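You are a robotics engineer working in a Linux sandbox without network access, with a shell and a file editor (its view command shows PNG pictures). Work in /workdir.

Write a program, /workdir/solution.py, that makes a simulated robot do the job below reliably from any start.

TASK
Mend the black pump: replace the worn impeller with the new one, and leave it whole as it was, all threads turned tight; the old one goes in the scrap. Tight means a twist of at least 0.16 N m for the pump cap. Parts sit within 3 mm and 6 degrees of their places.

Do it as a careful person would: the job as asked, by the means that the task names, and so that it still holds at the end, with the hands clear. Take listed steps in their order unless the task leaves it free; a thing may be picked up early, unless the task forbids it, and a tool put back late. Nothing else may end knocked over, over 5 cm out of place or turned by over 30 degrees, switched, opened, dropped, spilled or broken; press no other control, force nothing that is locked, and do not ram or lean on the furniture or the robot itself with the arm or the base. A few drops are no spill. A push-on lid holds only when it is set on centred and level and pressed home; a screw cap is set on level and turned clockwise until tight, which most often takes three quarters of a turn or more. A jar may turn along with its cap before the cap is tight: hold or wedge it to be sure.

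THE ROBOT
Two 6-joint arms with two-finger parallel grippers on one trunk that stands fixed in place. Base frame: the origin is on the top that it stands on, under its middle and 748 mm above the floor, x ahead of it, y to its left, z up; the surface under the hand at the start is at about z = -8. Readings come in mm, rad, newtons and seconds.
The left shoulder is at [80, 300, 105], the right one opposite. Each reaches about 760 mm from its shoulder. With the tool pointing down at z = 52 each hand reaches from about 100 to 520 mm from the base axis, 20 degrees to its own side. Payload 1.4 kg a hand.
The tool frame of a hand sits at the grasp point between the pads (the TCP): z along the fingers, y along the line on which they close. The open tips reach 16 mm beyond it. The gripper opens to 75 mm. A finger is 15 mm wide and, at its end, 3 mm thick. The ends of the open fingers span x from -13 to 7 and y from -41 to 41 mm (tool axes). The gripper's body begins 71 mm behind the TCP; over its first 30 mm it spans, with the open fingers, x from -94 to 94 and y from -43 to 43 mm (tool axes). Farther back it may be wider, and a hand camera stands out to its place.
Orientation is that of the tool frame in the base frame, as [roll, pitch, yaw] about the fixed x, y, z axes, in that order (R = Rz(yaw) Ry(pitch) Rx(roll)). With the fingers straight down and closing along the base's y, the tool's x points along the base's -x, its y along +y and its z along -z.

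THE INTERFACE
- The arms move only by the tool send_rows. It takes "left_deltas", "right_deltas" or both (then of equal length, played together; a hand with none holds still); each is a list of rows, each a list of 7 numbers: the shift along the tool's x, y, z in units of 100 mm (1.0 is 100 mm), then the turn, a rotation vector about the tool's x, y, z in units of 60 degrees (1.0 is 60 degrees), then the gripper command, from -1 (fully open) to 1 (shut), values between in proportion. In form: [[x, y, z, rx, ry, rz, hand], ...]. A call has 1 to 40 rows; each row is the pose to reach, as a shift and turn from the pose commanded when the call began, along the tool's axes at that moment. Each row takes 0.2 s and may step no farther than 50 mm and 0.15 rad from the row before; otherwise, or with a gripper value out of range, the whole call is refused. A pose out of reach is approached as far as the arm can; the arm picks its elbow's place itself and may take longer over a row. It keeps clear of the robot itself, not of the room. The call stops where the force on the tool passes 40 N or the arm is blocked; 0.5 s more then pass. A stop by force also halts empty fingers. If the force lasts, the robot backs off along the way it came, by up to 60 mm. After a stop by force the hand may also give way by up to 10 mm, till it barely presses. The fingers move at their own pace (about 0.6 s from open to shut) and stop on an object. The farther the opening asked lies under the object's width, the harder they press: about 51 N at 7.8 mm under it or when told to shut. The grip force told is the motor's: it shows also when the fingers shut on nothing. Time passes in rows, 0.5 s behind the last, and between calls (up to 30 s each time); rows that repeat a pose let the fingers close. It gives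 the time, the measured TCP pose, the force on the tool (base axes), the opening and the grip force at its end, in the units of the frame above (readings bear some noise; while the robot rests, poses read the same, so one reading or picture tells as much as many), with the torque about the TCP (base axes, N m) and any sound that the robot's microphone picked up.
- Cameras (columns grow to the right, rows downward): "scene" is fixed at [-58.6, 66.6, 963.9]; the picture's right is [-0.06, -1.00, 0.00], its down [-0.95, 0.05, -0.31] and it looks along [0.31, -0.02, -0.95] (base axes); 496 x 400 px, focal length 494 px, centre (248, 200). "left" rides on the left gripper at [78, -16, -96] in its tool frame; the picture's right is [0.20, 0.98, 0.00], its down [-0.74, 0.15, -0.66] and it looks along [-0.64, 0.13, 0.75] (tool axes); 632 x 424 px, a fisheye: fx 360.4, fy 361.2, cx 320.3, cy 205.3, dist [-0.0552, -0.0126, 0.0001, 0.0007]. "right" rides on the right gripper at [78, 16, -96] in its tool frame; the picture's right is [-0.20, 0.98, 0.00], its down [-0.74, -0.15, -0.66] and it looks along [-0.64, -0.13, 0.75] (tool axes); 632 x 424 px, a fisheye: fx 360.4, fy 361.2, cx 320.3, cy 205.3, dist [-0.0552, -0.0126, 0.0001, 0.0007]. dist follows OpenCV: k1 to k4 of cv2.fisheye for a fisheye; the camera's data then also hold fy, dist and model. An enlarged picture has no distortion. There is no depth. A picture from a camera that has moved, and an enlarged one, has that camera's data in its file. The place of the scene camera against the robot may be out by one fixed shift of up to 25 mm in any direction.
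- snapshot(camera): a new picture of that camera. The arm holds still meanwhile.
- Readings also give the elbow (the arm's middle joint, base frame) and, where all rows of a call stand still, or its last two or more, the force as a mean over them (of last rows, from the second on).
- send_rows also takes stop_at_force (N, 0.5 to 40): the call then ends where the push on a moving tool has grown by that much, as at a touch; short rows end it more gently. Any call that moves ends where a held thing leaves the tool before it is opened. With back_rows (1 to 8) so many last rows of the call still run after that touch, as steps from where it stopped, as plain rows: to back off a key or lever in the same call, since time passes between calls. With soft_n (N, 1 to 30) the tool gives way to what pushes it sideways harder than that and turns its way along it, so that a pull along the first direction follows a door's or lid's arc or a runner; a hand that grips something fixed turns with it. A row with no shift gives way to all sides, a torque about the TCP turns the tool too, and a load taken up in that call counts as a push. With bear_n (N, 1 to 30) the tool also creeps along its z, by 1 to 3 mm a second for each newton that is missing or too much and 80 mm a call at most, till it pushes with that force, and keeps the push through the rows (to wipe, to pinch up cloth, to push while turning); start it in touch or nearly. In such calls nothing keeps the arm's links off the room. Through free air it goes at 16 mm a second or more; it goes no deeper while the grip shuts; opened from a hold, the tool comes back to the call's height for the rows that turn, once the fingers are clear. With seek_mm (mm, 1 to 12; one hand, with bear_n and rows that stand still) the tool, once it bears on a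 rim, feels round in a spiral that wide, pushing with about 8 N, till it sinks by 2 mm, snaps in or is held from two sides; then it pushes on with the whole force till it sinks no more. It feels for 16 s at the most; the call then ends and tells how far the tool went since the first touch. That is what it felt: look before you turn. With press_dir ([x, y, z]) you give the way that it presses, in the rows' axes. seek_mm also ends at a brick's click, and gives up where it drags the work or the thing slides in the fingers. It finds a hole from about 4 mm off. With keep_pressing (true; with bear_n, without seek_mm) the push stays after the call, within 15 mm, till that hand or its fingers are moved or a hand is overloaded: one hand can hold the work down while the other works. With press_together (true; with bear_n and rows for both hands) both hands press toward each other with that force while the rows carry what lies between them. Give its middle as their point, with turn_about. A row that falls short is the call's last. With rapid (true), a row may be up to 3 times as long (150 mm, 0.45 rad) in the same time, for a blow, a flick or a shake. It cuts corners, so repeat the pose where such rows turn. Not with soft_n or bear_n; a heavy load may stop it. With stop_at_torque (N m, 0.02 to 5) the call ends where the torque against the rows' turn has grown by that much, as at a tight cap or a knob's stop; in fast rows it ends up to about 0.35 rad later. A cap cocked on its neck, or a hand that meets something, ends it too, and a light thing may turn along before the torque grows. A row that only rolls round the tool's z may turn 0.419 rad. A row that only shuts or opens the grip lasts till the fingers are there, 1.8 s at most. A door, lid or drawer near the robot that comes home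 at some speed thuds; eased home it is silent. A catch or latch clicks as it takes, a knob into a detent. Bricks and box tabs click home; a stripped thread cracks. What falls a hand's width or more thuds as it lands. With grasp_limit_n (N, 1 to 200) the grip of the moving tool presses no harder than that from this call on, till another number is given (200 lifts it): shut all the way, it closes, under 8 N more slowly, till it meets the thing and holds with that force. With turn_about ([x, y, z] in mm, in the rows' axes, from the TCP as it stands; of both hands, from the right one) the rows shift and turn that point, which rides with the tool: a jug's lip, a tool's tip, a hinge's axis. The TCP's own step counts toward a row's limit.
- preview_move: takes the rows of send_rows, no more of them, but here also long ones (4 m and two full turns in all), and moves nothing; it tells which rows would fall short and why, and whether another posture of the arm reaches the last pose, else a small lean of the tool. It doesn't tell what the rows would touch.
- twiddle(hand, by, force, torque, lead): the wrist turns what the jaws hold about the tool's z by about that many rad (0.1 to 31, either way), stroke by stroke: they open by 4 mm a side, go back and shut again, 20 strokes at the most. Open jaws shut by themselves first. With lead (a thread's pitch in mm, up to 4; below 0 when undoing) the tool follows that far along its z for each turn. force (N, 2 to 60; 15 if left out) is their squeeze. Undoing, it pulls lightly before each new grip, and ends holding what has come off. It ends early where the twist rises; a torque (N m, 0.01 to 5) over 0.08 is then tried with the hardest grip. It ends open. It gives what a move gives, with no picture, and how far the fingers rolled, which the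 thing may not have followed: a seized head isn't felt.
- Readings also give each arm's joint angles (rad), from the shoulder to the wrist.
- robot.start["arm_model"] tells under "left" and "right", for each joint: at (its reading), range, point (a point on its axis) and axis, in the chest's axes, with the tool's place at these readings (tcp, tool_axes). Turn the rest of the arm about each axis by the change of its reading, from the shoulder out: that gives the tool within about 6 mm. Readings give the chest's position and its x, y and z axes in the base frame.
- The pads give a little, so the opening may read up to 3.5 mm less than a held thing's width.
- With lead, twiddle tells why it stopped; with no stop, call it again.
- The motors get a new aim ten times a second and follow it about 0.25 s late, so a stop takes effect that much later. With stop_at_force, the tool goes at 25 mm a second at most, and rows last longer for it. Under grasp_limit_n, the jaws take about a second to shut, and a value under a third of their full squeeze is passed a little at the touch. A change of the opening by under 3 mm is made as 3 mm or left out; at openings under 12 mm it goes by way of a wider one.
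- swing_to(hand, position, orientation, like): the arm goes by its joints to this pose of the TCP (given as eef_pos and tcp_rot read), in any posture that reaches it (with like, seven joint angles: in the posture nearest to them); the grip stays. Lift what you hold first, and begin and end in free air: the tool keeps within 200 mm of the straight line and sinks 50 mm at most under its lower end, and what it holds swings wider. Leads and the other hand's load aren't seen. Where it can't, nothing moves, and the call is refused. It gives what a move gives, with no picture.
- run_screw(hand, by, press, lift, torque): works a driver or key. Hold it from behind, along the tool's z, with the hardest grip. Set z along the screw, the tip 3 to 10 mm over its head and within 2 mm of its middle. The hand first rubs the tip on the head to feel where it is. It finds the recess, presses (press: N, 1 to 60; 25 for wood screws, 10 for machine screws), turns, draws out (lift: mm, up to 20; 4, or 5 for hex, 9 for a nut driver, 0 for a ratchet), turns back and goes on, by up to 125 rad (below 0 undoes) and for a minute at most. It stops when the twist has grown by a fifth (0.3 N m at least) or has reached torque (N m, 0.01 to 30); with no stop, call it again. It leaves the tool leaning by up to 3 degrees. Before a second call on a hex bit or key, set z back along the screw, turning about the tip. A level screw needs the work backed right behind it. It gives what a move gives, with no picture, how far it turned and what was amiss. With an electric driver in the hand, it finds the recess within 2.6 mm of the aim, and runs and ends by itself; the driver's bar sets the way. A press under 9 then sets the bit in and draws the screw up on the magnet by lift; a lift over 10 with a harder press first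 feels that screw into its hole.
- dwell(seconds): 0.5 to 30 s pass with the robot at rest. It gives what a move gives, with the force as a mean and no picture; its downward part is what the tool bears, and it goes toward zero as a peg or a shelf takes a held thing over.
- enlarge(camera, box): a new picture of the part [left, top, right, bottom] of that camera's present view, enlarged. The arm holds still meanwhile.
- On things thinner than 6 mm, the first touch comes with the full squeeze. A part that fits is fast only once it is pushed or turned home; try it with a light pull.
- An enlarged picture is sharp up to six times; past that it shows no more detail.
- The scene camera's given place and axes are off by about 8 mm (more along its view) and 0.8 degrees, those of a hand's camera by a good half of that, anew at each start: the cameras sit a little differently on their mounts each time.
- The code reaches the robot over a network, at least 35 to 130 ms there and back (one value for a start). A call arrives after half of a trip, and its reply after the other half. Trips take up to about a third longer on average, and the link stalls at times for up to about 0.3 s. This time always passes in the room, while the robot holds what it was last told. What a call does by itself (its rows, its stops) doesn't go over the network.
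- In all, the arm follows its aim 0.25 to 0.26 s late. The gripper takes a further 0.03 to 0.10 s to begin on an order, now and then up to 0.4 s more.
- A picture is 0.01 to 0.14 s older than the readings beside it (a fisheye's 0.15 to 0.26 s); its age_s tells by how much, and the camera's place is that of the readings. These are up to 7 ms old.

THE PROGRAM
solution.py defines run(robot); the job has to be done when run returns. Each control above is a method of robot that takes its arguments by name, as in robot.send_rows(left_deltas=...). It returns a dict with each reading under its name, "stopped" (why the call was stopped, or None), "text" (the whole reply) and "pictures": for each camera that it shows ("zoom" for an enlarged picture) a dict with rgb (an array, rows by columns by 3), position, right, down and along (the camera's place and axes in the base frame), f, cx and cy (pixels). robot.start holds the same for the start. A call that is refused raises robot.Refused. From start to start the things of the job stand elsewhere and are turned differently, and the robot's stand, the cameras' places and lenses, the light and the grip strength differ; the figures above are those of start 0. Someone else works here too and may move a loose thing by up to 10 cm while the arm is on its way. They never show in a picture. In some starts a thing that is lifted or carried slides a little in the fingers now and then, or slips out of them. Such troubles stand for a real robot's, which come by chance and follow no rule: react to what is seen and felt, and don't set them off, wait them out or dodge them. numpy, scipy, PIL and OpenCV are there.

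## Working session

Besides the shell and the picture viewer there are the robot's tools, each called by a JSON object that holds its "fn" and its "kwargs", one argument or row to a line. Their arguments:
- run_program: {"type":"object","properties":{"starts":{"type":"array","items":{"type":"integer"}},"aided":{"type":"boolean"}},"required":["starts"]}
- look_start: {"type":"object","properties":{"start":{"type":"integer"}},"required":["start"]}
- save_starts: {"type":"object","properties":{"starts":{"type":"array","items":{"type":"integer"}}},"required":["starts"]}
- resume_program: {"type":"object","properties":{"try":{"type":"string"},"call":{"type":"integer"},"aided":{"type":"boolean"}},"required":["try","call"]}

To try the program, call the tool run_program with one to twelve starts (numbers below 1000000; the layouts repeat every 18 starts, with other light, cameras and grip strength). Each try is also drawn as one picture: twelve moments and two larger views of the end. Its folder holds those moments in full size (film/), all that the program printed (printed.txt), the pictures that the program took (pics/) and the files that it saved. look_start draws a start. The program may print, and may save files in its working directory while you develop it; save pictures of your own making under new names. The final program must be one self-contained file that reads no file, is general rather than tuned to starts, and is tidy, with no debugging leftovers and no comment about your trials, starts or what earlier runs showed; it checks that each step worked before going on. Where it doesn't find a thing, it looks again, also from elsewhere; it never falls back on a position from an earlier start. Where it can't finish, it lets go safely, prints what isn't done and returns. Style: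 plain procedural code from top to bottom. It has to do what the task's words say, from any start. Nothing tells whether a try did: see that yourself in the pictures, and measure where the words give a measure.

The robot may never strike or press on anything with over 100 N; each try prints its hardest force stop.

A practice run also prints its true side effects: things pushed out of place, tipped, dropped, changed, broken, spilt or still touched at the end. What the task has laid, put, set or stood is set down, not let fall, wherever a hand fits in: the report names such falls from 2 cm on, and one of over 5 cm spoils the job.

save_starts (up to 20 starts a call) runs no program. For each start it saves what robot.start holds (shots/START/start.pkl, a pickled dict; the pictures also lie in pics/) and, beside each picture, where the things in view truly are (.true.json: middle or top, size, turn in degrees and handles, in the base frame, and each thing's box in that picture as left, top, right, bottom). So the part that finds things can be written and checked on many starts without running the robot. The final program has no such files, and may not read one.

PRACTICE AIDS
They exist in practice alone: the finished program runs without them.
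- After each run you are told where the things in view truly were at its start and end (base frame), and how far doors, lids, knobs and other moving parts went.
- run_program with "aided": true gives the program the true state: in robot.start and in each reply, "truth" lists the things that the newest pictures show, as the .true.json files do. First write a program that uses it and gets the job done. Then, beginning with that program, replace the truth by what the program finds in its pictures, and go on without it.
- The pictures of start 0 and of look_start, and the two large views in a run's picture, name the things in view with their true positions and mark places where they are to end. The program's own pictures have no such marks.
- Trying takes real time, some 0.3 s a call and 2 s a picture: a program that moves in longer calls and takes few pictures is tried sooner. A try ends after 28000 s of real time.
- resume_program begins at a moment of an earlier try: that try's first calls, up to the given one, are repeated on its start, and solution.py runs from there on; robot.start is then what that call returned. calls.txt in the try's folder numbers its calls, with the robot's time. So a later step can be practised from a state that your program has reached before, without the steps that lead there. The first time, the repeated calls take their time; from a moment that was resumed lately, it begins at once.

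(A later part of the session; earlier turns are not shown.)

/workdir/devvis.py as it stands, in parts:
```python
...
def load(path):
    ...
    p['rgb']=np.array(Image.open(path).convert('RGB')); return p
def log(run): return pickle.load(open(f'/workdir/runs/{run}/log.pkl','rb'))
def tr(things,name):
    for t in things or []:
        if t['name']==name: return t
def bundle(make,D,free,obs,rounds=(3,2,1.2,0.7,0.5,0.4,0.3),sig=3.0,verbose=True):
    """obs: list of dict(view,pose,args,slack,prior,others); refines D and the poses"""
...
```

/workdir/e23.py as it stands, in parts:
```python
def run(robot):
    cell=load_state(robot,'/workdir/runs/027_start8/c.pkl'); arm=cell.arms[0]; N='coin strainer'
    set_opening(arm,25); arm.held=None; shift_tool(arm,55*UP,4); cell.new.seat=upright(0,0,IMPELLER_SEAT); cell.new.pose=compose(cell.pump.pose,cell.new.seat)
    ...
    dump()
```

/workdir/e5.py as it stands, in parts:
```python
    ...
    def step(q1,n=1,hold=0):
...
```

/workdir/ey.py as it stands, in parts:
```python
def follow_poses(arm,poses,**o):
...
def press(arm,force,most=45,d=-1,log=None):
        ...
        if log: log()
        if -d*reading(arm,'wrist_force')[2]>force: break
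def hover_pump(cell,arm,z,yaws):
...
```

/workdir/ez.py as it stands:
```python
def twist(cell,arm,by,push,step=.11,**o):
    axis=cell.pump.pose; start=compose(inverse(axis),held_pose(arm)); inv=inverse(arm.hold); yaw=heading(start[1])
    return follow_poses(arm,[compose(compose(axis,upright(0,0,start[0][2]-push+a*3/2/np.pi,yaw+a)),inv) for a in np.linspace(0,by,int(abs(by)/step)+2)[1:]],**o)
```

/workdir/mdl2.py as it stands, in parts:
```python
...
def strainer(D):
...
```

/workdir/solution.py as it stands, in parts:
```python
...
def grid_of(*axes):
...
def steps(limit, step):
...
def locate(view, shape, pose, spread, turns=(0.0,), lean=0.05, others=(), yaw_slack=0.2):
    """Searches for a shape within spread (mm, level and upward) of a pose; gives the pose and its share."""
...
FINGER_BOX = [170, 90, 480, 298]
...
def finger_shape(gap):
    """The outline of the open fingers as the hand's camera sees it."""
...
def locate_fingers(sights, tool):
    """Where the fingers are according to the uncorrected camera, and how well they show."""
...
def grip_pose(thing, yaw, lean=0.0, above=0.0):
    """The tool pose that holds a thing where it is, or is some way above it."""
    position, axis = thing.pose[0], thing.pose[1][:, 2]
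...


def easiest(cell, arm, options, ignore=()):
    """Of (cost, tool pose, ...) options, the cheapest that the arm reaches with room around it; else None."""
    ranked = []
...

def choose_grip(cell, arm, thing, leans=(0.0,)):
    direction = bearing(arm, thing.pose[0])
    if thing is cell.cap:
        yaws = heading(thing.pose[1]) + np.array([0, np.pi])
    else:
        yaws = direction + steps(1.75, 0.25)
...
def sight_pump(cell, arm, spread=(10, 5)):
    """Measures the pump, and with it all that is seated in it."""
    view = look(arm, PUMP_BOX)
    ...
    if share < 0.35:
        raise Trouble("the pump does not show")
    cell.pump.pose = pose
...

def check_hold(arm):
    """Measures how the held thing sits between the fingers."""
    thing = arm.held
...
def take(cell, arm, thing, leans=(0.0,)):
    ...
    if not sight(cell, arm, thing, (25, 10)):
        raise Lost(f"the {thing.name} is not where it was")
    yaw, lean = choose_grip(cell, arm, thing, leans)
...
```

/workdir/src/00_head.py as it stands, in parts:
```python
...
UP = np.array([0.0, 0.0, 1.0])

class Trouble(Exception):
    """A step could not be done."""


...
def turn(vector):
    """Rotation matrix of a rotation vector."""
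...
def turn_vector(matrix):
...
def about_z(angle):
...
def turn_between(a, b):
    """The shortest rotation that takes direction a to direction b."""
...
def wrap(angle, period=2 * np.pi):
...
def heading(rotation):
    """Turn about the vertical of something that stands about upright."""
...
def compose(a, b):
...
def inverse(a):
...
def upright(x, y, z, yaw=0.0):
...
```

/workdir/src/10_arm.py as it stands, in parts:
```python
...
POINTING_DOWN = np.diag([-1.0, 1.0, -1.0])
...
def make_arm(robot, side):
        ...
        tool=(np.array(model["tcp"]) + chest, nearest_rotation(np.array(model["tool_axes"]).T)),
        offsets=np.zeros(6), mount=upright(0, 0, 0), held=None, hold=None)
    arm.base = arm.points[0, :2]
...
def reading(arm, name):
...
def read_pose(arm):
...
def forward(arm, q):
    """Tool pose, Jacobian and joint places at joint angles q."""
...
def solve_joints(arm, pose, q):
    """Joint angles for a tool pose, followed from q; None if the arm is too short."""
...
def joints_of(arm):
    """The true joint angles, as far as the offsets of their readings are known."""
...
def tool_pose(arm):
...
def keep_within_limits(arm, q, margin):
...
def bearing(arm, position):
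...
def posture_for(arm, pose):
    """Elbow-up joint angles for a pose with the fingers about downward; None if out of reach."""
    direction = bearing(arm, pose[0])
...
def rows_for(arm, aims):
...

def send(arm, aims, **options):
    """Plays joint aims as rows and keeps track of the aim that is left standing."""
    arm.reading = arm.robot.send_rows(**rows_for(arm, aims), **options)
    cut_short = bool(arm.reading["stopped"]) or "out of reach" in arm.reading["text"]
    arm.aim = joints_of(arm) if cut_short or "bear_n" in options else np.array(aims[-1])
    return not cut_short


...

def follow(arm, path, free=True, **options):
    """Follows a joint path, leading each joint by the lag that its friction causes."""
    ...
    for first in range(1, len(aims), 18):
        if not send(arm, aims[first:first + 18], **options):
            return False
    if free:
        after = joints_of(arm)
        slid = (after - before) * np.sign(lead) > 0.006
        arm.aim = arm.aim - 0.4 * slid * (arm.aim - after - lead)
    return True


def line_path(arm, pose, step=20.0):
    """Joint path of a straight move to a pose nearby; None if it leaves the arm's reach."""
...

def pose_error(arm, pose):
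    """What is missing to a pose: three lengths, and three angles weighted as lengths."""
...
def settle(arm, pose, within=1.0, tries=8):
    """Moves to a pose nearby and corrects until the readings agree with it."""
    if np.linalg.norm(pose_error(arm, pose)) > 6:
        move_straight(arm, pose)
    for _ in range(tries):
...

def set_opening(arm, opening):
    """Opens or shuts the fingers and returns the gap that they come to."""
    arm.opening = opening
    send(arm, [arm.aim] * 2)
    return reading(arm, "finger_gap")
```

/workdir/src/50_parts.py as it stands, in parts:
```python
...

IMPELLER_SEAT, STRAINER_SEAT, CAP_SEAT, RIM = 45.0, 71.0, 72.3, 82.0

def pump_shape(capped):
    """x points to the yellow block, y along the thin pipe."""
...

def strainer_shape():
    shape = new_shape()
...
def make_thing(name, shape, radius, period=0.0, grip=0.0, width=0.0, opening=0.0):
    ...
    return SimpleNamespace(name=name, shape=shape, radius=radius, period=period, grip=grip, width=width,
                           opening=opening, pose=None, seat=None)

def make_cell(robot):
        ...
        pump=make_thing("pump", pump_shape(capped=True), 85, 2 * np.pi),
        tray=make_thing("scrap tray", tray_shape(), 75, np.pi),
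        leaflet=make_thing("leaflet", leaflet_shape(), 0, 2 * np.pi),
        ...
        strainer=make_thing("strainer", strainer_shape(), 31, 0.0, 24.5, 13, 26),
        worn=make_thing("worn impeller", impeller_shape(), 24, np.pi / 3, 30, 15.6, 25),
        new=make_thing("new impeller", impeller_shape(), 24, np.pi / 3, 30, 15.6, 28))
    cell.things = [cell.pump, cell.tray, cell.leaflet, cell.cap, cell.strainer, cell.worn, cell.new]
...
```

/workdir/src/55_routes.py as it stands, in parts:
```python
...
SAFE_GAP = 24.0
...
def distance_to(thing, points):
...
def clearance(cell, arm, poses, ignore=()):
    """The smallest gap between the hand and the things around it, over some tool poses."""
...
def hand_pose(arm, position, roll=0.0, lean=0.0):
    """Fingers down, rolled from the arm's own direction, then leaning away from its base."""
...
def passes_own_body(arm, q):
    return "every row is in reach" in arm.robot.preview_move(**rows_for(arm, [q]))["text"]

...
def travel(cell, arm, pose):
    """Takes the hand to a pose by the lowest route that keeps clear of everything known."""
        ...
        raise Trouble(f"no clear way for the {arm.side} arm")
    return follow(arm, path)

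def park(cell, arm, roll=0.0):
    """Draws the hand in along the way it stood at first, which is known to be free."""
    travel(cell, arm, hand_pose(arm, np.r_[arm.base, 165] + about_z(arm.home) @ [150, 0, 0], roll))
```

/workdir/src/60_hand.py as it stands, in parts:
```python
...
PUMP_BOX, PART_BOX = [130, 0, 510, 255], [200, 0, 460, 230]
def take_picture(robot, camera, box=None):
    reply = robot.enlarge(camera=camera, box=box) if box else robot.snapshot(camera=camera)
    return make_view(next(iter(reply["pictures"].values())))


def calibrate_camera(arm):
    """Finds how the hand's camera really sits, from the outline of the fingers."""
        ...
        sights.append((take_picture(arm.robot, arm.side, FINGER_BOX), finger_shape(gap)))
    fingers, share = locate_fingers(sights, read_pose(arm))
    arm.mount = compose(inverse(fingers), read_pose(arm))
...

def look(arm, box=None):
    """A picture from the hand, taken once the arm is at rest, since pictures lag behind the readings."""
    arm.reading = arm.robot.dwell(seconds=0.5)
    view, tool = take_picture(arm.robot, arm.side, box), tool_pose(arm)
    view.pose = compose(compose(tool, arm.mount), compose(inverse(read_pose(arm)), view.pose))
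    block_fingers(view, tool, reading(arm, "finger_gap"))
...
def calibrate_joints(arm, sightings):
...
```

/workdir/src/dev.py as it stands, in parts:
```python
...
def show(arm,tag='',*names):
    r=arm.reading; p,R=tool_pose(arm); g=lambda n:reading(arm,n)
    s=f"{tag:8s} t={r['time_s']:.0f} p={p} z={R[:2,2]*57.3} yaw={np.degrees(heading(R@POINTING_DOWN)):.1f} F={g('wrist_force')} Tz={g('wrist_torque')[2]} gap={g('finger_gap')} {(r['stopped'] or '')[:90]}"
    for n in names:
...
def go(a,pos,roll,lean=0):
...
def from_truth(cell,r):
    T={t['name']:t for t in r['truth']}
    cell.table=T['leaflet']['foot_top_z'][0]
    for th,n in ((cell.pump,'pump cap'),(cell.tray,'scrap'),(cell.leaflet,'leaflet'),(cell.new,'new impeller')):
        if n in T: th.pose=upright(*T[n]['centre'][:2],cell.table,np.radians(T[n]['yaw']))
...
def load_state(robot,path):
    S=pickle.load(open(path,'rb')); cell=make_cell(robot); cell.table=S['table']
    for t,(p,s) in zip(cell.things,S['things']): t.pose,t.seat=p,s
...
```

View /workdir/pics/m.png

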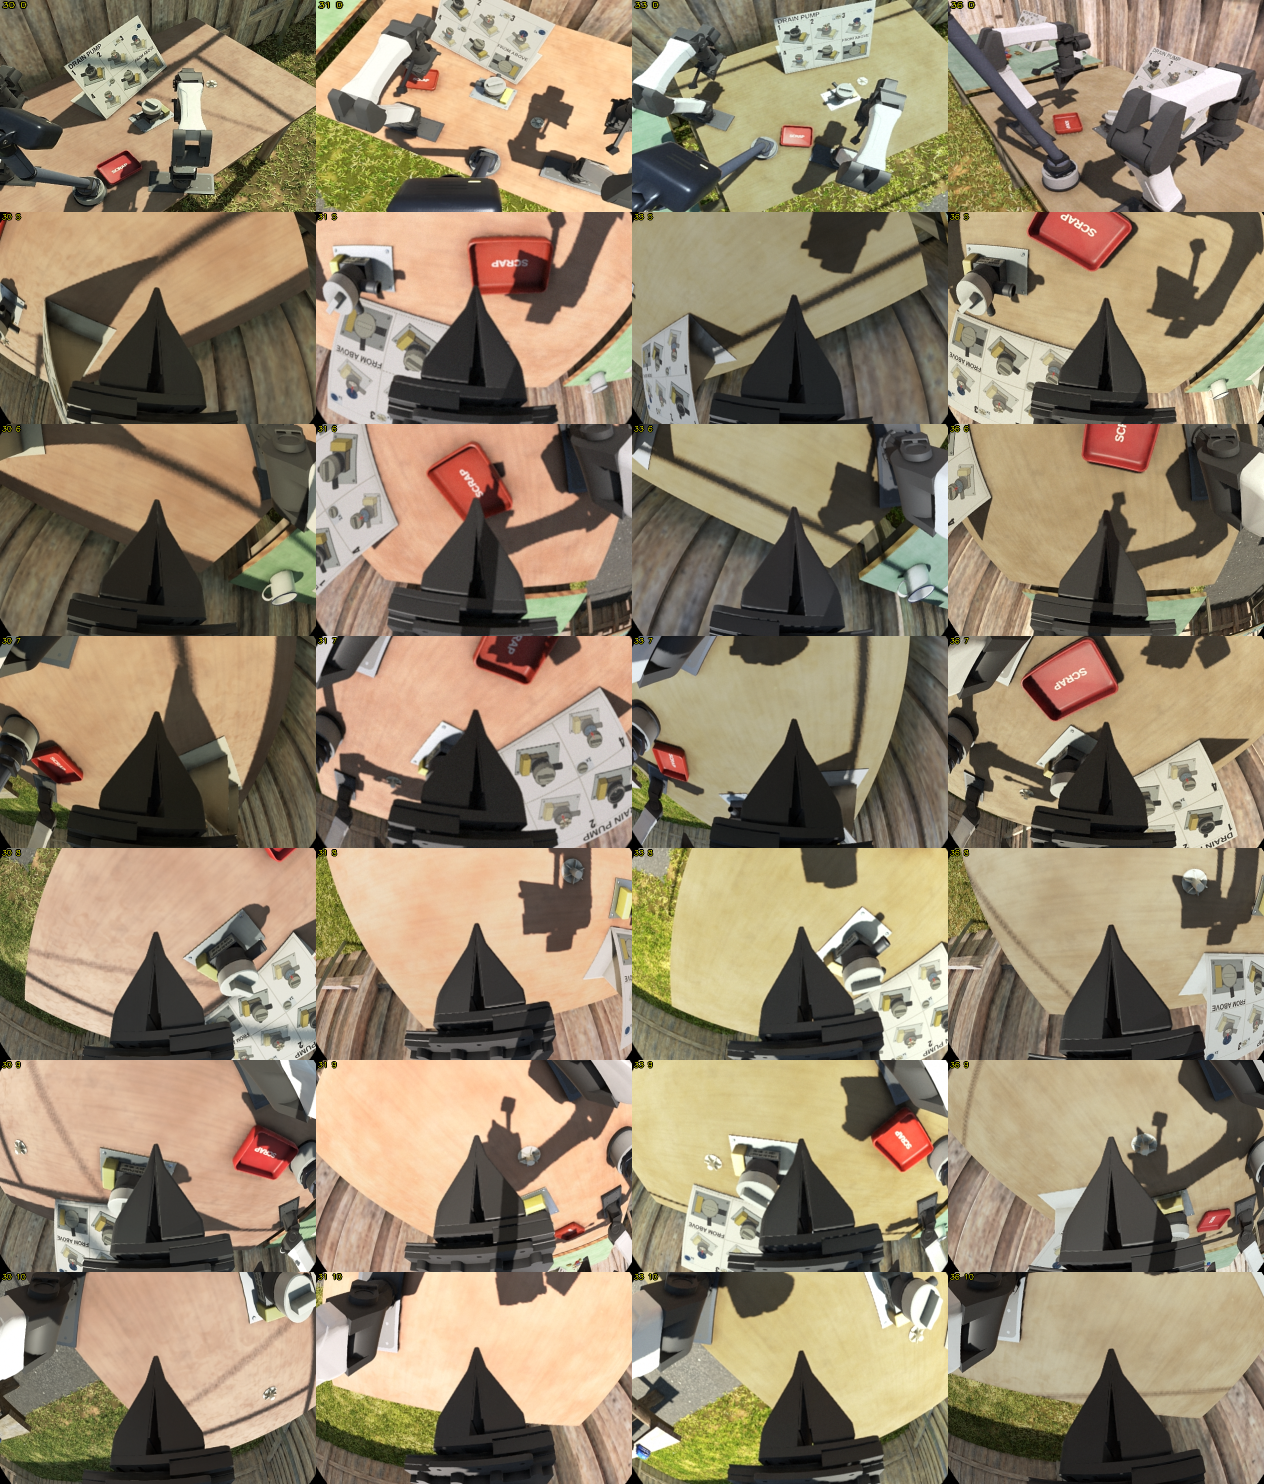

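```bash
cd /workdir && python3 - <<'E'
def sub(path,old,new):
    s=open(path).read(); assert old in s,(path,old); open(path,'w').write(s.replace(old,new))
sub('src/00_head.py','''class Trouble(Exception):
    """A step could not be done."""
''','''class Setback(Exception):
    """A step did not work; it may be tried again."""
''')
for f in ('10_arm','55_routes'):
    s=open(f'src/{f}.py').read().replace('Trouble','Setback'); open(f'src/{f}.py','w').write(s)
sub('src/10_arm.py','''def send(arm, aims, **options):
    """Plays joint aims as rows and keeps track of the aim that is left standing."""
    arm.reading = arm.robot.send_rows(**rows_for(arm, aims), **options)
    cut_short = bool(arm.reading["stopped"]) or "out of reach" in arm.reading["text"]
    arm.aim = joints_of(arm) if cut_short or "bear_n" in options else np.array(aims[-1])
    return not cut_short
''','''def check_fingers(arm):
    thing = arm.held
    if thing and reading(arm, "finger_gap") < thing.width - 6:
        thing.pose, thing.seat, thing.lost = compose(tool_pose(arm), arm.hold), None, True
        arm.held = None
        raise Setback(f"the {thing.name} has left the fingers")


def send(arm, aims):
    """Plays joint aims as rows and keeps track of the aim that is left standing."""
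    arm.reading = arm.robot.send_rows(**rows_for(arm, aims))
    cut_short = bool(arm.reading["stopped"]) or "out of reach" in arm.reading["text"]
    arm.aim = joints_of(arm) if cut_short else np.array(aims[-1])
    check_fingers(arm)
    if arm.reading["stopped"]:
        raise Setback(f"the {arm.side} arm was stopped on its way")
    return not cut_short
''')
sub('src/10_arm.py','def follow(arm, path, free=True, **options):','def follow(arm, path, free=True):')
sub('src/10_arm.py','''        if not send(arm, aims[first:first + 18], **options):
            return False
''','''        if not send(arm, aims[first:first + 18]):
            return
''')
sub('src/10_arm.py','''(arm.aim - after - lead)
    return True
''','''(arm.aim - after - lead)
''')
s=open('src/10_arm.py').read()
a,b=s.index('def line_path'),s.index('def pose_error')
s=s[:a]+'''def follow_poses(arm, poses, free=True):
    path = [joints_of(arm)]
    for pose in poses:
        q = solve_joints(arm, pose, path[-1])
        if q is None:
            raise Setback(f"the {arm.side} arm cannot reach far enough")
        path.append(keep_within_limits(arm, q, 0.02))
    follow(arm, path[1:], free)


def move_straight(arm, pose, step=20.0, free=True):
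    start = tool_pose(arm)
    shift, spin = pose[0] - start[0], turn_vector(pose[1] @ start[1].T)
    count = int(max(np.linalg.norm(shift) / step, np.linalg.norm(spin) / 0.09)) + 1
    parts = np.arange(1, count + 1) / count
    follow_poses(arm, [(start[0] + part * shift, turn(part * spin) @ start[1]) for part in parts], free)


def rise(arm, height, step=10.0, free=True):
    position, axes = tool_pose(arm)
    move_straight(arm, (position + height * UP, axes), step, free)


'''+s[b:]
s=s.replace('''    if np.linalg.norm(pose_error(arm, pose)) > 6:
        move_straight(arm, pose)''','''    if np.linalg.norm(pose_error(arm, pose)) > 6:
        move_straight(arm, pose, 5.0)''')
s=s.replace('''def set_opening(arm, opening):
    """Opens or shuts the fingers and returns the gap that they come to."""
    arm.opening = opening
''','''def press(arm, force):
    """Pushes straight down, a little at a time, until the arm feels that force (N)."""
    position, axes = forward(arm, arm.aim)[0]
    for depth in np.arange(1, 25) * 2.5:
        q = solve_joints(arm, (position - depth * UP, axes), arm.aim)
        if q is None or reading(arm, "wrist_force")[2] > force:
            return
        send(arm, [q])


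def relax(arm):
    """Takes the push, pull or twist off the arm."""
    send(arm, [joints_of(arm)])


def set_opening(arm, opening):
    """Opens or shuts the fingers and returns the gap that they come to."""
    arm.opening, arm.held = opening, None
''')
s=s.replace('offsets=np.zeros(6), mount=upright(0, 0, 0), held=None, hold=None)','offsets=np.zeros(6), mount=None, held=None, hold=None)')
open('src/10_arm.py','w').write(s)
sub('src/55_routes.py','''    return follow(arm, path)''','''    follow(arm, path)''')
sub('src/50_parts.py','opening=opening, pose=None, seat=None)','opening=opening, pose=None, seat=None, lost=True)')
sub('src/50_parts.py','''np.pi / 3, 30, 15.6, 25),''','''np.pi / 3, 29.5, 15.6, 25),''')
sub('src/50_parts.py','''np.pi / 3, 30, 15.6, 28))''','''np.pi / 3, 28.5, 15.6, 28))''')
sub('src/50_parts.py','IMPELLER_SEAT, STRAINER_SEAT, CAP_SEAT, RIM = 45.0, 71.0, 72.3, 82.0','''IMPELLER_SEAT, SHAFT_TOP, STRAINER_SEAT, CAP_SEAT, THREAD_START, RIM = 45.0, 56.5, 71.0, 72.3, 78.3, 82.0
THREAD_LEAD = 3.0 / (2 * np.pi)''')
sub('src/60_hand.py','''    view, tool = take_picture(arm.robot, arm.side, box), tool_pose(arm)
    view.pose = compose(compose(tool, arm.mount), compose''','''    check_fingers(arm)
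    view, tool = take_picture(arm.robot, arm.side, box), tool_pose(arm)
    view.pose = compose(compose(tool, arm.mount or upright(0, 0, 0)), compose''')
E
cat > src/70_skills.py <<'E'
# ---------------------------------------------------------------- measuring from close by

def held_pose(arm):
    return compose(tool_pose(arm), arm.hold)


def in_the_way(arm):
    return [(arm.held.shape, held_pose(arm))] if arm.held else []


def set_seat(cell, thing, seat):
    """Notes where in the pump a thing sits; None if it has come out."""
    thing.seat = seat
    if seat:
        thing.pose, thing.lost = compose(cell.pump.pose, seat), False
    if thing is cell.cap:
        cell.pump.shape = pump_shape(capped=False)


def sight_pump(cell, arm, spread=(6, 4)):
    """Measures the pump, and with it all that is seated in it."""
    view, pump = look(arm, PUMP_BOX), cell.pump
    pose, share = locate(view, pump.shape, pump.pose, spread, steps(0.005 * spread[0], 0.05), 0.03, in_the_way(arm))
    if share < 0.35:
        raise Setback("the pump does not show")
    pump.pose = pose
    for thing in cell.things:
        if thing.seat:
            thing.pose = compose(pose, thing.seat)
    return view


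def sight(cell, arm, thing, spread):
    """Measures a thing under the hand."""
    if thing.seat:
        sight_pump(cell, arm, (min(spread[0], 10), 5))
        return
    view = look(arm, PUMP_BOX if thing is cell.tray else PART_BOX)
    turns = steps(thing.period / 2, 0.08) if spread[0] > 6 else steps(min(0.08, thing.period), 0.08)
    others = [(cell.pump.shape, cell.pump.pose)] + in_the_way(arm)
    pose, share = locate(view, thing.shape, thing.pose, spread, turns, 0.03 if arm is cell.worker else 0.08, others)
    if share < 0.4:
        thing.lost = True
        raise Setback(f"the {thing.name} is not where it was")
    thing.pose = pose


def check_hold(arm):
    """Measures how the held thing sits between the fingers."""
    view, thing = look(arm, PART_BOX), arm.held
    pose, share = locate(view, thing.shape, held_pose(arm), (5, 5), steps(min(0.15, thing.period), 0.075), 0.15)
    if share > 0.4:
        arm.hold = compose(inverse(tool_pose(arm)), pose)


# ---------------------------------------------------------------- taking and setting down

PAD = np.array([-1.5, 0.0, 10.0])
LEANS = np.arange(0, 0.67, 0.11)


def grip_pose(thing, yaw, lean=0.0, above=0.0):
    """The tool pose that holds a thing where it is, or is some way above it."""
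    position, axis = thing.pose[0], thing.pose[1][:, 2]
    axes = turn_between(UP, axis) @ about_z(yaw) @ turn([0, -lean, 0]) @ POINTING_DOWN
    return position + axis * (thing.grip - PAD[2] + 3 * lean + above) - axes @ PAD, axes


def easiest(cell, arm, options, ignore=()):
    """Of (cost, tool pose, ...) options, the cheapest that the arm reaches with room around it; else None."""
    ranked = []
    for cost, pose, *rest in options:
        q = posture_for(arm, pose)
        if q is None or np.any(q != keep_within_limits(arm, q, 0.1)):
            continue
        beyond = pose[0] + about_z(bearing(arm, pose[0])) @ [12, 0, 15]
        gap = clearance(cell, arm, [pose], ignore)
        if gap > 3 and solve_joints(arm, (beyond, pose[1]), q) is not None:
            ranked.append((cost + 0.3 * abs(q[5]) + 0.1 * max(0, SAFE_GAP - gap), q, (pose, *rest)))
    ranked.sort(key=lambda entry: entry[0])
    return next((option for _, q, option in ranked[:25] if passes_own_body(arm, q)), None)


def choose_grip(cell, arm, thing, leans):
    """The yaw and lean of the hand with which to take a thing; None if this arm cannot."""
    direction = bearing(arm, thing.pose[0])
    for lean in leans:
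        if thing is cell.cap:
            yaws = heading(thing.pose[1]) + np.array([0, np.pi])
        else:
            yaws = direction + steps(0.5 if lean else 1.75, 0.25)
        options = [(0, grip_pose(thing, yaw, lean), yaw, lean) for yaw in yaws]
        choice = easiest(cell, arm, options, ignore=[thing, cell.pump] if thing.seat else [thing])
        if choice:
            return choice[1:]
    return None


def close_on(arm, thing):
    """Shuts the fingers, which centres the thing between them."""
    relax(arm)
    position, axes = compose(inverse(tool_pose(arm)), thing.pose)
    gap = set_opening(arm, 0)
    if abs(gap - thing.width) > 6:
        thing.lost = True
        set_opening(arm, thing.opening)
        raise Setback(f"the fingers have missed the {thing.name}")
    arm.held, arm.hold = thing, (position * [1, 0, 1], axes)


def lift_clear(cell, arm):
    thing = arm.held
    height = RIM + 20 - thing.seat[0][2] if thing.seat else 30
    set_seat(cell, thing, None)
    rise(arm, height, 4)
    check_hold(arm)


def take(cell, arm, thing):
    set_opening(arm, thing.opening)
    for above, spread in ((55, (25, 10)), (30, None)):
        grip = choose_grip(cell, arm, thing, LEANS)
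        if grip is None:
            raise Setback(f"the {arm.side} hand cannot get at the {thing.name}")
        travel(cell, arm, grip_pose(thing, *grip, above))
        if spread:
            sight(cell, arm, thing, spread)
    settle(arm, grip_pose(thing, *grip, 18), 1.5)
    sight(cell, arm, thing, (5, 4))
    settle(arm, grip_pose(thing, *grip, 12), 1.2)
    move_straight(arm, grip_pose(thing, *grip), 2.0)
    settle(arm, grip_pose(thing, *grip), 1.5, 4)
    close_on(arm, thing)
    lift_clear(cell, arm)


def let_go(arm, opening, height):
    relax(arm)
    arm.held.pose = held_pose(arm)
    set_opening(arm, opening)
    rise(arm, height, 5)


def choose_landing(cell, arm, spots, tilts=(0.0,), ignore=()):
    """The tool pose that stands the held thing on one of some spots, tilted no more than need be."""
    for tilt in tilts:
        options = []
        for rank, spot in enumerate(spots):
            lean = turn(about_z(bearing(arm, spot)) @ [0, -tilt, 0])
            poses = [(spot + UP * arm.held.radius * np.sin(tilt), lean @ about_z(yaw)) for yaw in steps(np.pi, 0.25)]
            options += [(0.5 * rank, compose(pose, inverse(arm.hold))) for pose in poses]
        choice = easiest(cell, arm, options, ignore)
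        if choice:
            return choice[0]
    raise Setback(f"the {arm.side} hand finds nowhere to set the {arm.held.name} down")


def set_down(cell, arm, pose):
    """Lowers the held thing until the tool lags behind its aim, which tells that it stands, and lets go."""
    travel(cell, arm, (pose[0] + 40 * UP, pose[1]))
    settle(arm, (pose[0] + 12 * UP, pose[1]), 3, 2)
    for depth in range(-4, 36, 5):
        move_straight(arm, (pose[0] - depth * UP, pose[1]), 2.5, free=False)
        if depth > 0 and tool_pose(arm)[0][2] - pose[0][2] + depth > 5:
            let_go(arm, arm.held.opening, 40)
            return
    raise Setback(f"nothing bears the {arm.held.name} where it was to stand")


def on_table(cell, points):
    """Whether points lie within what stands on the table, seen along the table's sides."""
    leaflet = cell.leaflet.pose
    known = [np.r_[arm.base, 0] for arm in cell.arms] + cell.first_places
    known += [leaflet[0] + leaflet[1] @ (x, -96, 0) for x in (-210, 210)]
    sides = heading(leaflet[1]) + grid_of(np.arange(4) * np.pi / 2, (-0.25, 0, 0.25)).sum(1)
    outward = np.array([np.cos(sides), np.sin(sides), 0 * sides])
    return np.all(points @ outward < np.max(np.array(known) @ outward, axis=0) - 30, axis=1)


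def free_spots(cell, arms, thing):
    """Bare places on the table that all the given arms reach with ease, the best first."""
    spots = grid_of(np.arange(160.0, 480, 15), np.arange(-650.0, 650, 15), [cell.table])
    gap = np.min([distance_to(t, spots) - 50 * (t is cell.leaflet) for t in cell.things if t.pose and t is not thing], axis=0)
    radii = np.array([np.linalg.norm(spots[:, :2] - arm.base, axis=1) for arm in arms])
    cost = (5 * np.maximum(0, 105 - gap) + 3 * np.maximum(0, np.abs(radii - 290) - 60).sum(0)
            + 3 * np.maximum(0, 200 - spots[:, 0]) + 0.5 * np.linalg.norm(spots - cell.pump.pose[0], axis=1))
    chosen = []
    for k in np.argsort(cost):
        if len(chosen) < 4 and gap[k] > thing.radius + 15 and all(np.linalg.norm(spots[k] - s) > 40 for s in chosen):
            chosen += [spots[k]] if on_table(cell, spots[k:k + 1])[0] else []
    return chosen


def put_aside(cell, arm):
    arms = [arm] if arm is cell.worker else cell.arms
    set_down(cell, arm, choose_landing(cell, arm, free_spots(cell, arms, arm.held)))


def held_squarely(arm):
    position, axes = inverse(arm.hold)
    pad = position + axes @ PAD
    return axes[2, 2] < -np.cos(0.14) and np.linalg.norm(pad[:2]) < 5 and pad[2] < arm.held.grip - PAD[2] + 4.5


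def fetch(cell, thing, squarely):
    """Gets a thing into the working hand. One that lies far off is first moved nearer, by either hand."""
    worker, helper = cell.worker, cell.helper
    for _ in range(6):
        if worker.held is thing and (held_squarely(worker) or not squarely):
            return
        if worker.held:
            put_aside(cell, worker)
        elif helper.held:
            put_aside(cell, helper)
            park(cell, helper)
        else:
            if thing.lost:
                find(cell, thing)
            ways = [(worker, LEANS[:1]), (worker, LEANS[1:3]), (helper, LEANS[:1]), (worker, LEANS[3:]), (helper, LEANS[1:])]
            arm = next((arm for arm, leans in ways if choose_grip(cell, arm, thing, leans)), None)
            if arm is None:
                thing.lost = True
                raise Setback(f"neither hand can get at the {thing.name}")
            park(cell, helper if arm is worker else worker)
            if arm.mount is None:
                calibrate_camera(cell, arm)
            take(cell, arm, thing)
    raise Setback(f"the {thing.name} will not sit well in the fingers")


E
cat > src/80_job.py <<'E'
# ---------------------------------------------------------------- work at the pump

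STROKE_END = 1.6
TIGHT = 0.7
# Where to aim (x, y, yaw) at each try to bring a part into its seat.
AIMS = [(0, 0, 0), (0, 0, 0), (0.8, 0, 0.03), (-0.4, 0.7, -0.03), (-0.4, -0.7, 0), (0, 0, 0),
        (-1.3, 0, 0.05), (0.7, -1.1, -0.05), (0.7, 1.1, 0), (0, 0, 0)]


def in_pump(cell, arm):
    """Pose of the held thing in the pump's frame."""
    return compose(inverse(cell.pump.pose), held_pose(arm))


def height_in_pump(cell, arm):
    return in_pump(cell, arm)[0][2]


def tool_for(cell, arm, x, y, height, yaw):
    """The tool pose that puts the held thing there in the pump's frame."""
    return compose(compose(cell.pump.pose, upright(x, y, height, yaw)), inverse(arm.hold))


def survey_pump(cell, arm):
    """Looks at the pump from three sides, which also shows by how much the arm's joints read wrong."""
    pump, sightings = cell.pump, []
    for roll in (0, 1.2, -1.2):
        travel(cell, arm, hand_pose(arm, pump.pose[0] + (150 if sightings else 160) * UP, roll))
        view = look(arm, PUMP_BOX)
        spread, turns = ((12, 6), steps(0.08, 0.08)) if sightings else ((45, 16), steps(0.24, 0.08))
        pose, share = locate(view, pump.shape, pump.pose, spread, turns)
        pose, share = locate(view, pump.shape, pose, (5, 5))
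        if share < 0.48:
            pump.lost = True
            raise Setback("the pump is not where it seemed to be")
        sightings.append((joints_of(arm) - arm.offsets, compose(inverse(tool_pose(arm)), pose)))
        pump.pose = calibrate_joints(arm, sightings)
    cell.table = pump.pose[0][2]
    cap, _ = locate(view, cell.cap.shape, compose(pose, upright(0, 0, CAP_SEAT)), (1, 1), np.arange(0, np.pi, 0.06), 0.005)
    set_seat(cell, cell.cap, upright(0, 0, CAP_SEAT, heading(pose[1].T @ cap[1])))
    set_seat(cell, cell.strainer, upright(0, 0, STRAINER_SEAT))
    set_seat(cell, cell.worn, upright(0, 0, IMPELLER_SEAT))


def sight_cap(cell, arm):
    """Measures how high and how turned the cap sits on the pump."""
    cap, view = cell.cap, sight_pump(cell, arm)
    pose, share = locate(view, cap.shape, cap.pose, (1, 4), steps(0.36, 0.06), 0.005)
    if share < 0.45:
        cap.lost = True
        raise Setback("the cap is not on the pump as it was")
    position, axes = compose(inverse(cell.pump.pose), pose)
    set_seat(cell, cap, upright(0, 0, position[2], heading(axes)))


def grip_cap(cell, arm, way):
    """Grips the cap on the pump so that the wrist has room to turn it that way (1 undoes, -1 tightens)."""
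    cap, direction = cell.cap, bearing(arm, cell.pump.pose[0])
    yaw = direction - 0.25 * way + wrap(heading(cap.pose[1]) - direction + 0.25 * way, np.pi)
    set_opening(arm, cap.opening)
    travel(cell, arm, grip_pose(cap, yaw, above=24))
    settle(arm, grip_pose(cap, yaw, above=24), 2, 3)
    sight_cap(cell, arm)
    yaw += wrap(heading(cap.pose[1]) - yaw, np.pi)
    settle(arm, grip_pose(cap, yaw), 1.5, 3)
    close_on(arm, cap)


def stroke(cell, arm, way, push):
    """Tool poses that turn the held cap along its thread as far as the wrist goes."""
    position, axes = in_pump(cell, arm)
    roll = wrap(heading(tool_pose(arm)[1] @ POINTING_DOWN) - bearing(arm, cell.pump.pose[0]))
    angles = way * np.arange(0.1, STROKE_END - way * roll + 0.1, 0.1)
    return [tool_for(cell, arm, 0, 0, position[2] + angle * THREAD_LEAD - push, heading(axes) + angle) for angle in angles]


def release_cap(cell, arm):
    position, axes = in_pump(cell, arm)
    let_go(arm, cell.cap.opening, 25)
    set_seat(cell, cell.cap, upright(0, 0, position[2], heading(axes)))


def comes_off(arm):
    before = tool_pose(arm)[0][2]
    rise(arm, 12, 4, free=False)
    return tool_pose(arm)[0][2] - before > 4.5


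def unscrew_cap(cell, arm):
    for _ in range(12):
        grip_cap(cell, arm, 1)
        follow_poses(arm, stroke(cell, arm, 1, 0), free=False)
        if comes_off(arm):
            lift_clear(cell, arm)
            return
        release_cap(cell, arm)
    raise Setback("the cap does not come off")


def turn_tight(cell, arm):
    """One clockwise stroke in small steps; tells whether the twist rose to that of a tight cap."""
    for pose in stroke(cell, arm, -1, 4):
        follow_poses(arm, [pose], free=False)
        if reading(arm, "wrist_torque")[2] > TIGHT:
            return True
    return False


def tighten_cap(cell, arm):
    cap = cell.cap
    for _ in range(10):
        if arm.held is not cap:
            grip_cap(cell, arm, -1)
        tight = turn_tight(cell, arm)
        release_cap(cell, arm)
        if tight:
            sight_cap(cell, arm)
            if cap.seat[0][2] < CAP_SEAT + 2:
                return
            break
    unscrew_cap(cell, arm)
    raise Setback("the cap has not run down its thread")


def line_up(cell, arm, height, aim=(0, 0, 0), within=0.8):
    """Brings the held thing over the pump's axis by sight, an impeller turned to fit the shaft."""
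    yaw = heading(in_pump(cell, arm)[1])
    if arm.held is cell.new:
        yaw += aim[2] - wrap(yaw, cell.new.period)
    for _ in range(3):
        sight_pump(cell, arm)
        pose = tool_for(cell, arm, aim[0], aim[1], height, yaw)
        if np.linalg.norm(pose_error(arm, pose)) < 1.3 * within:
            break
        settle(arm, pose, within)


def hover_over_pump(cell, arm):
    thing, yaws = arm.held, np.arange(6) * np.pi / 3
    if thing is cell.cap:
        hand = heading(tool_for(cell, arm, 0, 0, 0, 0)[1] @ POINTING_DOWN)
        yaws = [bearing(arm, cell.pump.pose[0]) + roll - hand for roll in (STROKE_END, 1.0)]
    options = [(rank * (thing is cell.cap), tool_for(cell, arm, 0, 0, RIM + 6, yaw)) for rank, yaw in enumerate(yaws)]
    choice = easiest(cell, arm, options, ignore=[t for t in cell.things if t.seat or t is cell.pump])
    if choice is None:
        raise Setback(f"the hand cannot bring the {thing.name} to the pump")
    travel(cell, arm, (choice[0][0] + 12 * UP, choice[0][1]))
    line_up(cell, arm, RIM + 8, within=1.5)
    check_hold(arm)
    if not held_squarely(arm):
        raise Setback(f"the {thing.name} has slid in the fingers")


def wiggle(cell, arm, height, radius):
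    """Circles and twists the held thing under a light push."""
    yaw = heading(in_pump(cell, arm)[1])
    yaw -= wrap(yaw, cell.new.period)
    angles = np.arange(1, 17) * np.pi / 4
    follow_poses(arm, [tool_for(cell, arm, radius * np.cos(a), radius * np.sin(a), height, yaw + 0.04 * radius * np.sin(1.5 * a))
                       for a in angles], free=False)


def lower_into_pump(cell, arm, edge):
    """Lowers the held thing until it has sunk past the edge, at that height, on which it may catch."""
    hover_over_pump(cell, arm)
    for height in np.arange(RIM - 6, edge + 6, -10):
        rise(arm, height - height_in_pump(cell, arm), 1.5)
        line_up(cell, arm, height, within=1.3)
    rise(arm, edge + 3.5 - height_in_pump(cell, arm), 1.5)
    for count, aim in enumerate(AIMS):
        line_up(cell, arm, edge + 3.5, aim)
        rise(arm, edge - 5 - height_in_pump(cell, arm), 1.5, free=False)
        press(arm, 9)
        if height_in_pump(cell, arm) > edge - 2 and arm.held is cell.new and count:
            wiggle(cell, arm, edge - 4.5, 1.2 + 0.15 * count)
            press(arm, 9)
        if height_in_pump(cell, arm) < edge - 2:
            return
        relax(arm)
        rise(arm, 4, 2)
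    raise Setback(f"the {arm.held.name} does not go into its seat")


def check_seated(cell, arm, thing, seat):
    """Looks whether a part that was let go in the pump lies level at the height of its seat."""
    set_seat(cell, thing, upright(0, 0, seat, heading(cell.pump.pose[1].T @ thing.pose[1])))
    view = sight_pump(cell, arm)
    others = [(cell.pump.shape, cell.pump.pose)]
    pose, share = locate(view, thing.shape, thing.pose, (1, 8), steps(min(0.08, thing.period), 0.08), 0.03, others)
    found = compose(inverse(cell.pump.pose), pose)
    if share < 0.3 or abs(found[0][2] - seat) > 2.5 or found[1][2, 2] < np.cos(0.09):
        set_seat(cell, thing, found)
        thing.lost = share < 0.3
        raise Setback(f"the {thing.name} does not lie in its seat")


# ---------------------------------------------------------------- the job

def look_around(cell):
    for arm in cell.arms:
        arm.opening = 0
        park(cell, arm)
    for thing in (cell.leaflet, cell.pump, cell.tray, cell.new):
        if thing.lost:
            find(cell, thing)
    cell.first_places = [thing.pose[0] for thing in (cell.pump, cell.tray, cell.new)]
    cell.worker, cell.helper = sorted(cell.arms, key=lambda arm: np.linalg.norm(cell.pump.pose[0][:2] - arm.base))
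    calibrate_camera(cell, cell.worker)
    survey_pump(cell, cell.worker)


def take_off(cell, thing):
    """Takes a part out of the pump and stands it on the table."""
    if thing is cell.cap and thing.seat and not thing.lost:
        unscrew_cap(cell, cell.worker)
    fetch(cell, thing, squarely=False)
    put_aside(cell, cell.worker)


def in_tray(cell):
    position = compose(inverse(cell.tray.pose), cell.worn.pose)[0]
    return abs(position[0]) < 42 and abs(position[1]) < 27 and position[2] < 14


def scrap_worn_impeller(cell):
    arm, tray = cell.worker, cell.tray
    if tray.lost:
        find(cell, tray)
    fetch(cell, cell.worn, squarely=False)
    travel(cell, arm, hand_pose(arm, tray.pose[0] + 110 * UP))
    sight(cell, arm, tray, (45, 12))
    places = sorted(grid_of((0, -18, 18), (0, -7, 7), [4.0]), key=np.linalg.norm)
    spots = [tray.pose[0] + tray.pose[1] @ place for place in places]
    set_down(cell, arm, choose_landing(cell, arm, spots, LEANS, ignore=[tray]))
    sight(cell, arm, cell.worn, (10, 8))
    if not in_tray(cell):
        raise Setback("the worn impeller does not lie in the tray")


def fit_new_impeller(cell):
    arm = cell.worker
    fetch(cell, cell.new, squarely=True)
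    lower_into_pump(cell, arm, SHAFT_TOP)
    press(arm, 22)
    if height_in_pump(cell, arm) > IMPELLER_SEAT + 0.5:
        press(arm, 31)
    let_go(arm, 23, 45)
    check_seated(cell, arm, cell.new, IMPELLER_SEAT)


def fit_strainer(cell):
    arm = cell.worker
    fetch(cell, cell.strainer, squarely=True)
    lower_into_pump(cell, arm, RIM - 0.5)
    press(arm, 12)
    let_go(arm, cell.strainer.opening, 30)
    check_seated(cell, arm, cell.strainer, STRAINER_SEAT)


def fit_cap(cell):
    arm, cap = cell.worker, cell.cap
    if cap.lost or not cap.seat or cap.seat[0][2] > THREAD_START + 2:
        fetch(cell, cap, squarely=True)
        lower_into_pump(cell, arm, RIM + 0.7)
        relax(arm)
        set_seat(cell, cap, in_pump(cell, arm))
    tighten_cap(cell, arm)


def withdraw(cell):
    for arm in cell.arms:
        park(cell, arm)


def back_off(cell):
    """After a setback, frees each hand from what it touches."""
    for arm in cell.arms:
        relax(arm)
        if arm.held and arm.held.seat:
            release_cap(cell, arm)
        top = RIM + 20 + (arm.held.grip if arm.held else 50)
        if tool_pose(arm)[0][2] < cell.table + top - 10:
            rise(arm, min(60, cell.table + top - tool_pose(arm)[0][2]), 4)


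def persist(cell, step, *things):
    """Does a step, trying again after setbacks; tells whether it got done."""
    for attempt in range(7):
        try:
            if attempt:
                back_off(cell)
            step(cell, *things)
            return True
        except (Setback, cell.robot.Refused) as setback:
            print("Setback:", setback)
    return False


def give_up(cell):
    for arm in cell.arms:
        if arm.held:
            put_aside(cell, arm)
    withdraw(cell)


def run(robot):
    cell = make_cell(robot)
    plan = [("find the pump and its parts", look_around),
            ("take the cap off", take_off, cell.cap),
            ("take the strainer out", take_off, cell.strainer),
            ("put the worn impeller in the scrap", scrap_worn_impeller),
            ("fit the new impeller", fit_new_impeller),
            ("put the strainer back", fit_strainer),
            ("screw the cap on tight", fit_cap),
            ("draw the hands clear", withdraw)]
    for number, (_, *step) in enumerate(plan):
        if not persist(cell, *step):
            persist(cell, give_up)
            print("Not done:", "; ".join(words for words, *_ in plan[number:]))
            return
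    print("The pump is mended.")
E
python3 - <<'E'
def sub(path,old,new):
    s=open(path).read(); assert old in s,(path,old); open(path,'w').write(s.replace(old,new))
s=open('/workdir/src/60_hand.py').read()
a,b=s.index('def calibrate_camera'),s.index('def look')
s=s[:a]+'''def calibrate_camera(cell, arm):
    """Finds how the hand's camera really sits, from the outline of the fingers against the table."""
    best, inward = 0.0, -np.sign(arm.base[1])
    for roll in (0, 0.8 * inward, -0.6 * inward):
        park(cell, arm, roll)
        sights = []
        for opening in (75, 40):
            set_opening(arm, opening)
            arm.reading = arm.robot.dwell(seconds=0.5)
            sights.append((take_picture(arm.robot, arm.side, FINGER_BOX), finger_shape(reading(arm, "finger_gap"))))
        fingers, share = locate_fingers(sights, read_pose(arm))
        if share > best:
            best, arm.mount = share, compose(inverse(fingers), read_pose(arm))
        if best > 0.68:
            break


'''+s[b:]
open('/workdir/src/60_hand.py','w').write(s)
sub('/workdir/src/55_routes.py','''    travel(cell, arm, hand_pose(arm, np.r_[arm.base, 165] + about_z(arm.home) @ [150, 0, 0], roll))''','''    pose = hand_pose(arm, np.r_[arm.base, 165] + about_z(arm.home) @ [150, 0, 0], roll)
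    if np.linalg.norm(pose_error(arm, pose)) > 15:
        travel(cell, arm, pose)''')
sub('/workdir/src/70_skills.py','''    if thing is cell.cap:
        cell.pump.shape = pump_shape(capped=False)
''','''    elif thing is cell.cap:
        cell.pump.shape = pump_shape(capped=False)
''')
E
cat > dev_post.py <<'E'


# ---- development helpers
import pickle,time,traceback,zlib
np.set_printoptions(precision=1,suppress=True,linewidth=200)
LOG=[]; DEV=SimpleNamespace(cell=None,T={},t=0,calls=0,keep=True)
def rel(a,b):
    p,R=compose(inverse(a),b); return f"{p}{np.degrees(turn_vector(R))}"
def dump():
    for e in LOG:
        if 'rgb' in e['pic']: e['pic']=dict(e['pic']); e['pic']['png']=cv2.imencode('.jpg',e['pic'].pop('rgb'),[1,97])[1]
    pickle.dump(LOG,open('log.pkl','wb'))
class Spy:
    def __init__(s,r): s.r=r; s.start=r.start; s.Refused=r.Refused; s.see(r.start)
    def see(s,r):
        DEV.t=r.get('time_s',DEV.t)
        for t in r.get('truth') or []:
            o=DEV.T.get(t['name']); DEV.T[t['name']]=t
            if o and 'centre' in t and DEV.cell and t['name'] in NAMES.values() and not any(a.held and NAMES[a.held.name]==t['name'] for a in DEV.cell.arms) and np.linalg.norm(np.subtract(o['centre'],t['centre']))>12:
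                say('MOVED',t['name'],o['centre'],t['centre'],t['tilt'])
        if r.get('stopped'): say('STOP',r['stopped'][:130])
        if r.get('sound'): say('SOUND',r['sound'])
        if 'out of reach' in r.get('text','') and 'time_s' in r: say('OOR')
        return r
    def __getattr__(s,n):
        def f(**k):
            DEV.calls+=1; r=getattr(s.r,n)(**k)
            return r if n=='preview_move' else s.see(r)
        return f
NAMES={'cap':'pump cap','strainer':'coin strainer','worn impeller':'worn impeller','new impeller':'new impeller','scrap tray':'scrap','leaflet':'leaflet','pump':'pump cap'}
def say(*a): print(f'{DEV.t:.0f}#{DEV.calls}',*a)
def tz(th):
    t=DEV.T.get(NAMES[th.name]); return t and f"T{[int(x) for x in t['centre']]}y{t['yaw']:.0f}t{t['tilt']}"
def wrapf(name,after=None,before=None):
    f=globals()[name]
    def g(*a,**k):
        b=before(*a,**k) if before else None
        r=f(*a,**k)
        if after: after(r,b,*a,**k)
        return r
    globals()[name]=g
def _mv(v,b,p,*a): v.entry=dict(tag='',pic=p,items=[],t=DEV.t,truth=list(DEV.T.values())); LOG.append(v.entry)
wrapf('make_view',_mv)
wrapf('look',lambda v,b,arm,box=None:v.entry.update(side=arm.side,tool=tool_pose(arm),pose=v.pose,q=joints_of(arm),gap=reading(arm,'finger_gap')))
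def _loc(r,b,view,shape,pose,*a,**k):
    n=next((t.name for t in DEV.cell.things if t.shape is shape),'?')
    if n=='pump' and len(shape.solids) and not any(s[0]=='tube' and s[-1] for s in shape.solids): n='capped'
    view.entry['items'].append((n,r[0],r[1]))
    if r[1]<.48: say('low',n,round(r[1],2),'pic',len(LOG)-1)
wrapf('locate',_loc)
wrapf('make_cell',lambda c,b,r:setattr(DEV,'cell',c))
wrapf('locate_fingers',lambda r,b,*a:say('fingers',round(r[1],2)))
wrapf('survey_pump',lambda r,b,cell,arm:say('pump',arm.side,cell.pump.pose[0],np.degrees(arm.offsets)))
wrapf('check_hold',lambda r,b,arm:say('hold',arm.held.name[:4],rel(b,arm.hold),tz(arm.held)),lambda arm:arm.hold)
wrapf('take',None,lambda cell,arm,th:say('take',arm.side,th.name,tz(th)))
wrapf('close_on',None,lambda arm,th:th.name!='cap' and say(' at',rel(tool_pose(arm),th.pose).split(']')[0]))
wrapf('let_go',lambda r,b,arm,*a:say('let go',b.name,b.pose[0],tz(b)),lambda arm,*a:arm.held)
wrapf('press',lambda r,b,arm,f:say(' press',f,in_pump(DEV.cell,arm)[0],reading(arm,'wrist_force')[2],tz(arm.held)))
wrapf('turn_tight',lambda r,b,cell,arm:r and say(' tight',reading(arm,'wrist_torque')[2],tz(cell.cap)))
wrapf('comes_off',lambda r,b,arm:say(' off?',round(tool_pose(arm)[0][2]-b,1)),lambda arm:tool_pose(arm)[0][2])
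wrapf('check_seated',lambda r,b,cell,arm,th,s:say('seated',rel(cell.pump.pose,LOG[-1]['items'][-1][1]),round(LOG[-1]['items'][-1][2],2),tz(th)))
wrapf('back_off',None,lambda c:say('BACK OFF pic',len(LOG)-1))
if 'find' not in globals():
    def find(cell,th):
        cell.robot.snapshot(camera='scene'); t=DEV.T[NAMES[th.name]]
        if th is cell.leaflet: cell.table=t['foot_top_z'][0]
        say('find',th.name,tz(th))
        th.pose=upright(*t['centre'][:2],cell.table+4*(th is cell.worn and False),np.radians(t['yaw'])); th.lost=False; th.seat=None
        if th is cell.pump: th.pose=(th.pose[0],cell.leaflet.pose[1])
        elif th.grip and (t['tilt']>20 or t['foot_top_z'][0]>DEV.T['leaflet']['foot_top_z'][0]+8): raise RuntimeError('awkward')
_run=run
def run(robot):
    import io,contextlib
    buf=io.StringIO(); t0=time.time()
    try:
        with contextlib.redirect_stdout(buf):
            try: _run(Spy(robot))
            except Exception: print('CRASH',traceback.format_exc()[-900:])
    finally:
        dump(); text=buf.getvalue(); open('dev.txt','w').write(text)
        L=text.split('\n'); keys=('Setback','STOP','MOVED','SOUND','OOR','Not done','mended','CRASH','Error')
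        print(' | '.join(l[:110] for l in L if any(k in l for k in keys))[:700],f'[{time.time()-t0:.0f}s, {sum(" press 9" in l for l in L)} pecks, {len(LOG)} pics]')
E
cat > b.sh <<'E'
cat src/[0-9]*.py > solution.py; [ "$1" = final ] || cat dev_post.py "$@" >> solution.py
E
mkdir -p old && mv e[0-9]*.py ex.py ey.py ez.py src/dev.py p*.pkl F.pkl G.pkl old/ ; sh b.sh; python3 -c "import solution" && wc solution.py
python3 - <<'E'
s=open('/workdir/devvis.py').read()
s=s.replace("def log(run): return pickle.load(open(f'/workdir/runs/{run}/log.pkl','rb'))","""def log(run):
    L=pickle.load(open(f'/workdir/runs/{run}/log.pkl','rb'))
    for e in L:
        if 'png' in e['pic']: e['pic']['rgb']=cv2.imdecode(e['pic']['png'],1)
    return L""")
open('/workdir/devvis.py','w').write(s)
E
```

```text
 1530  8138 67214 solution.py
```

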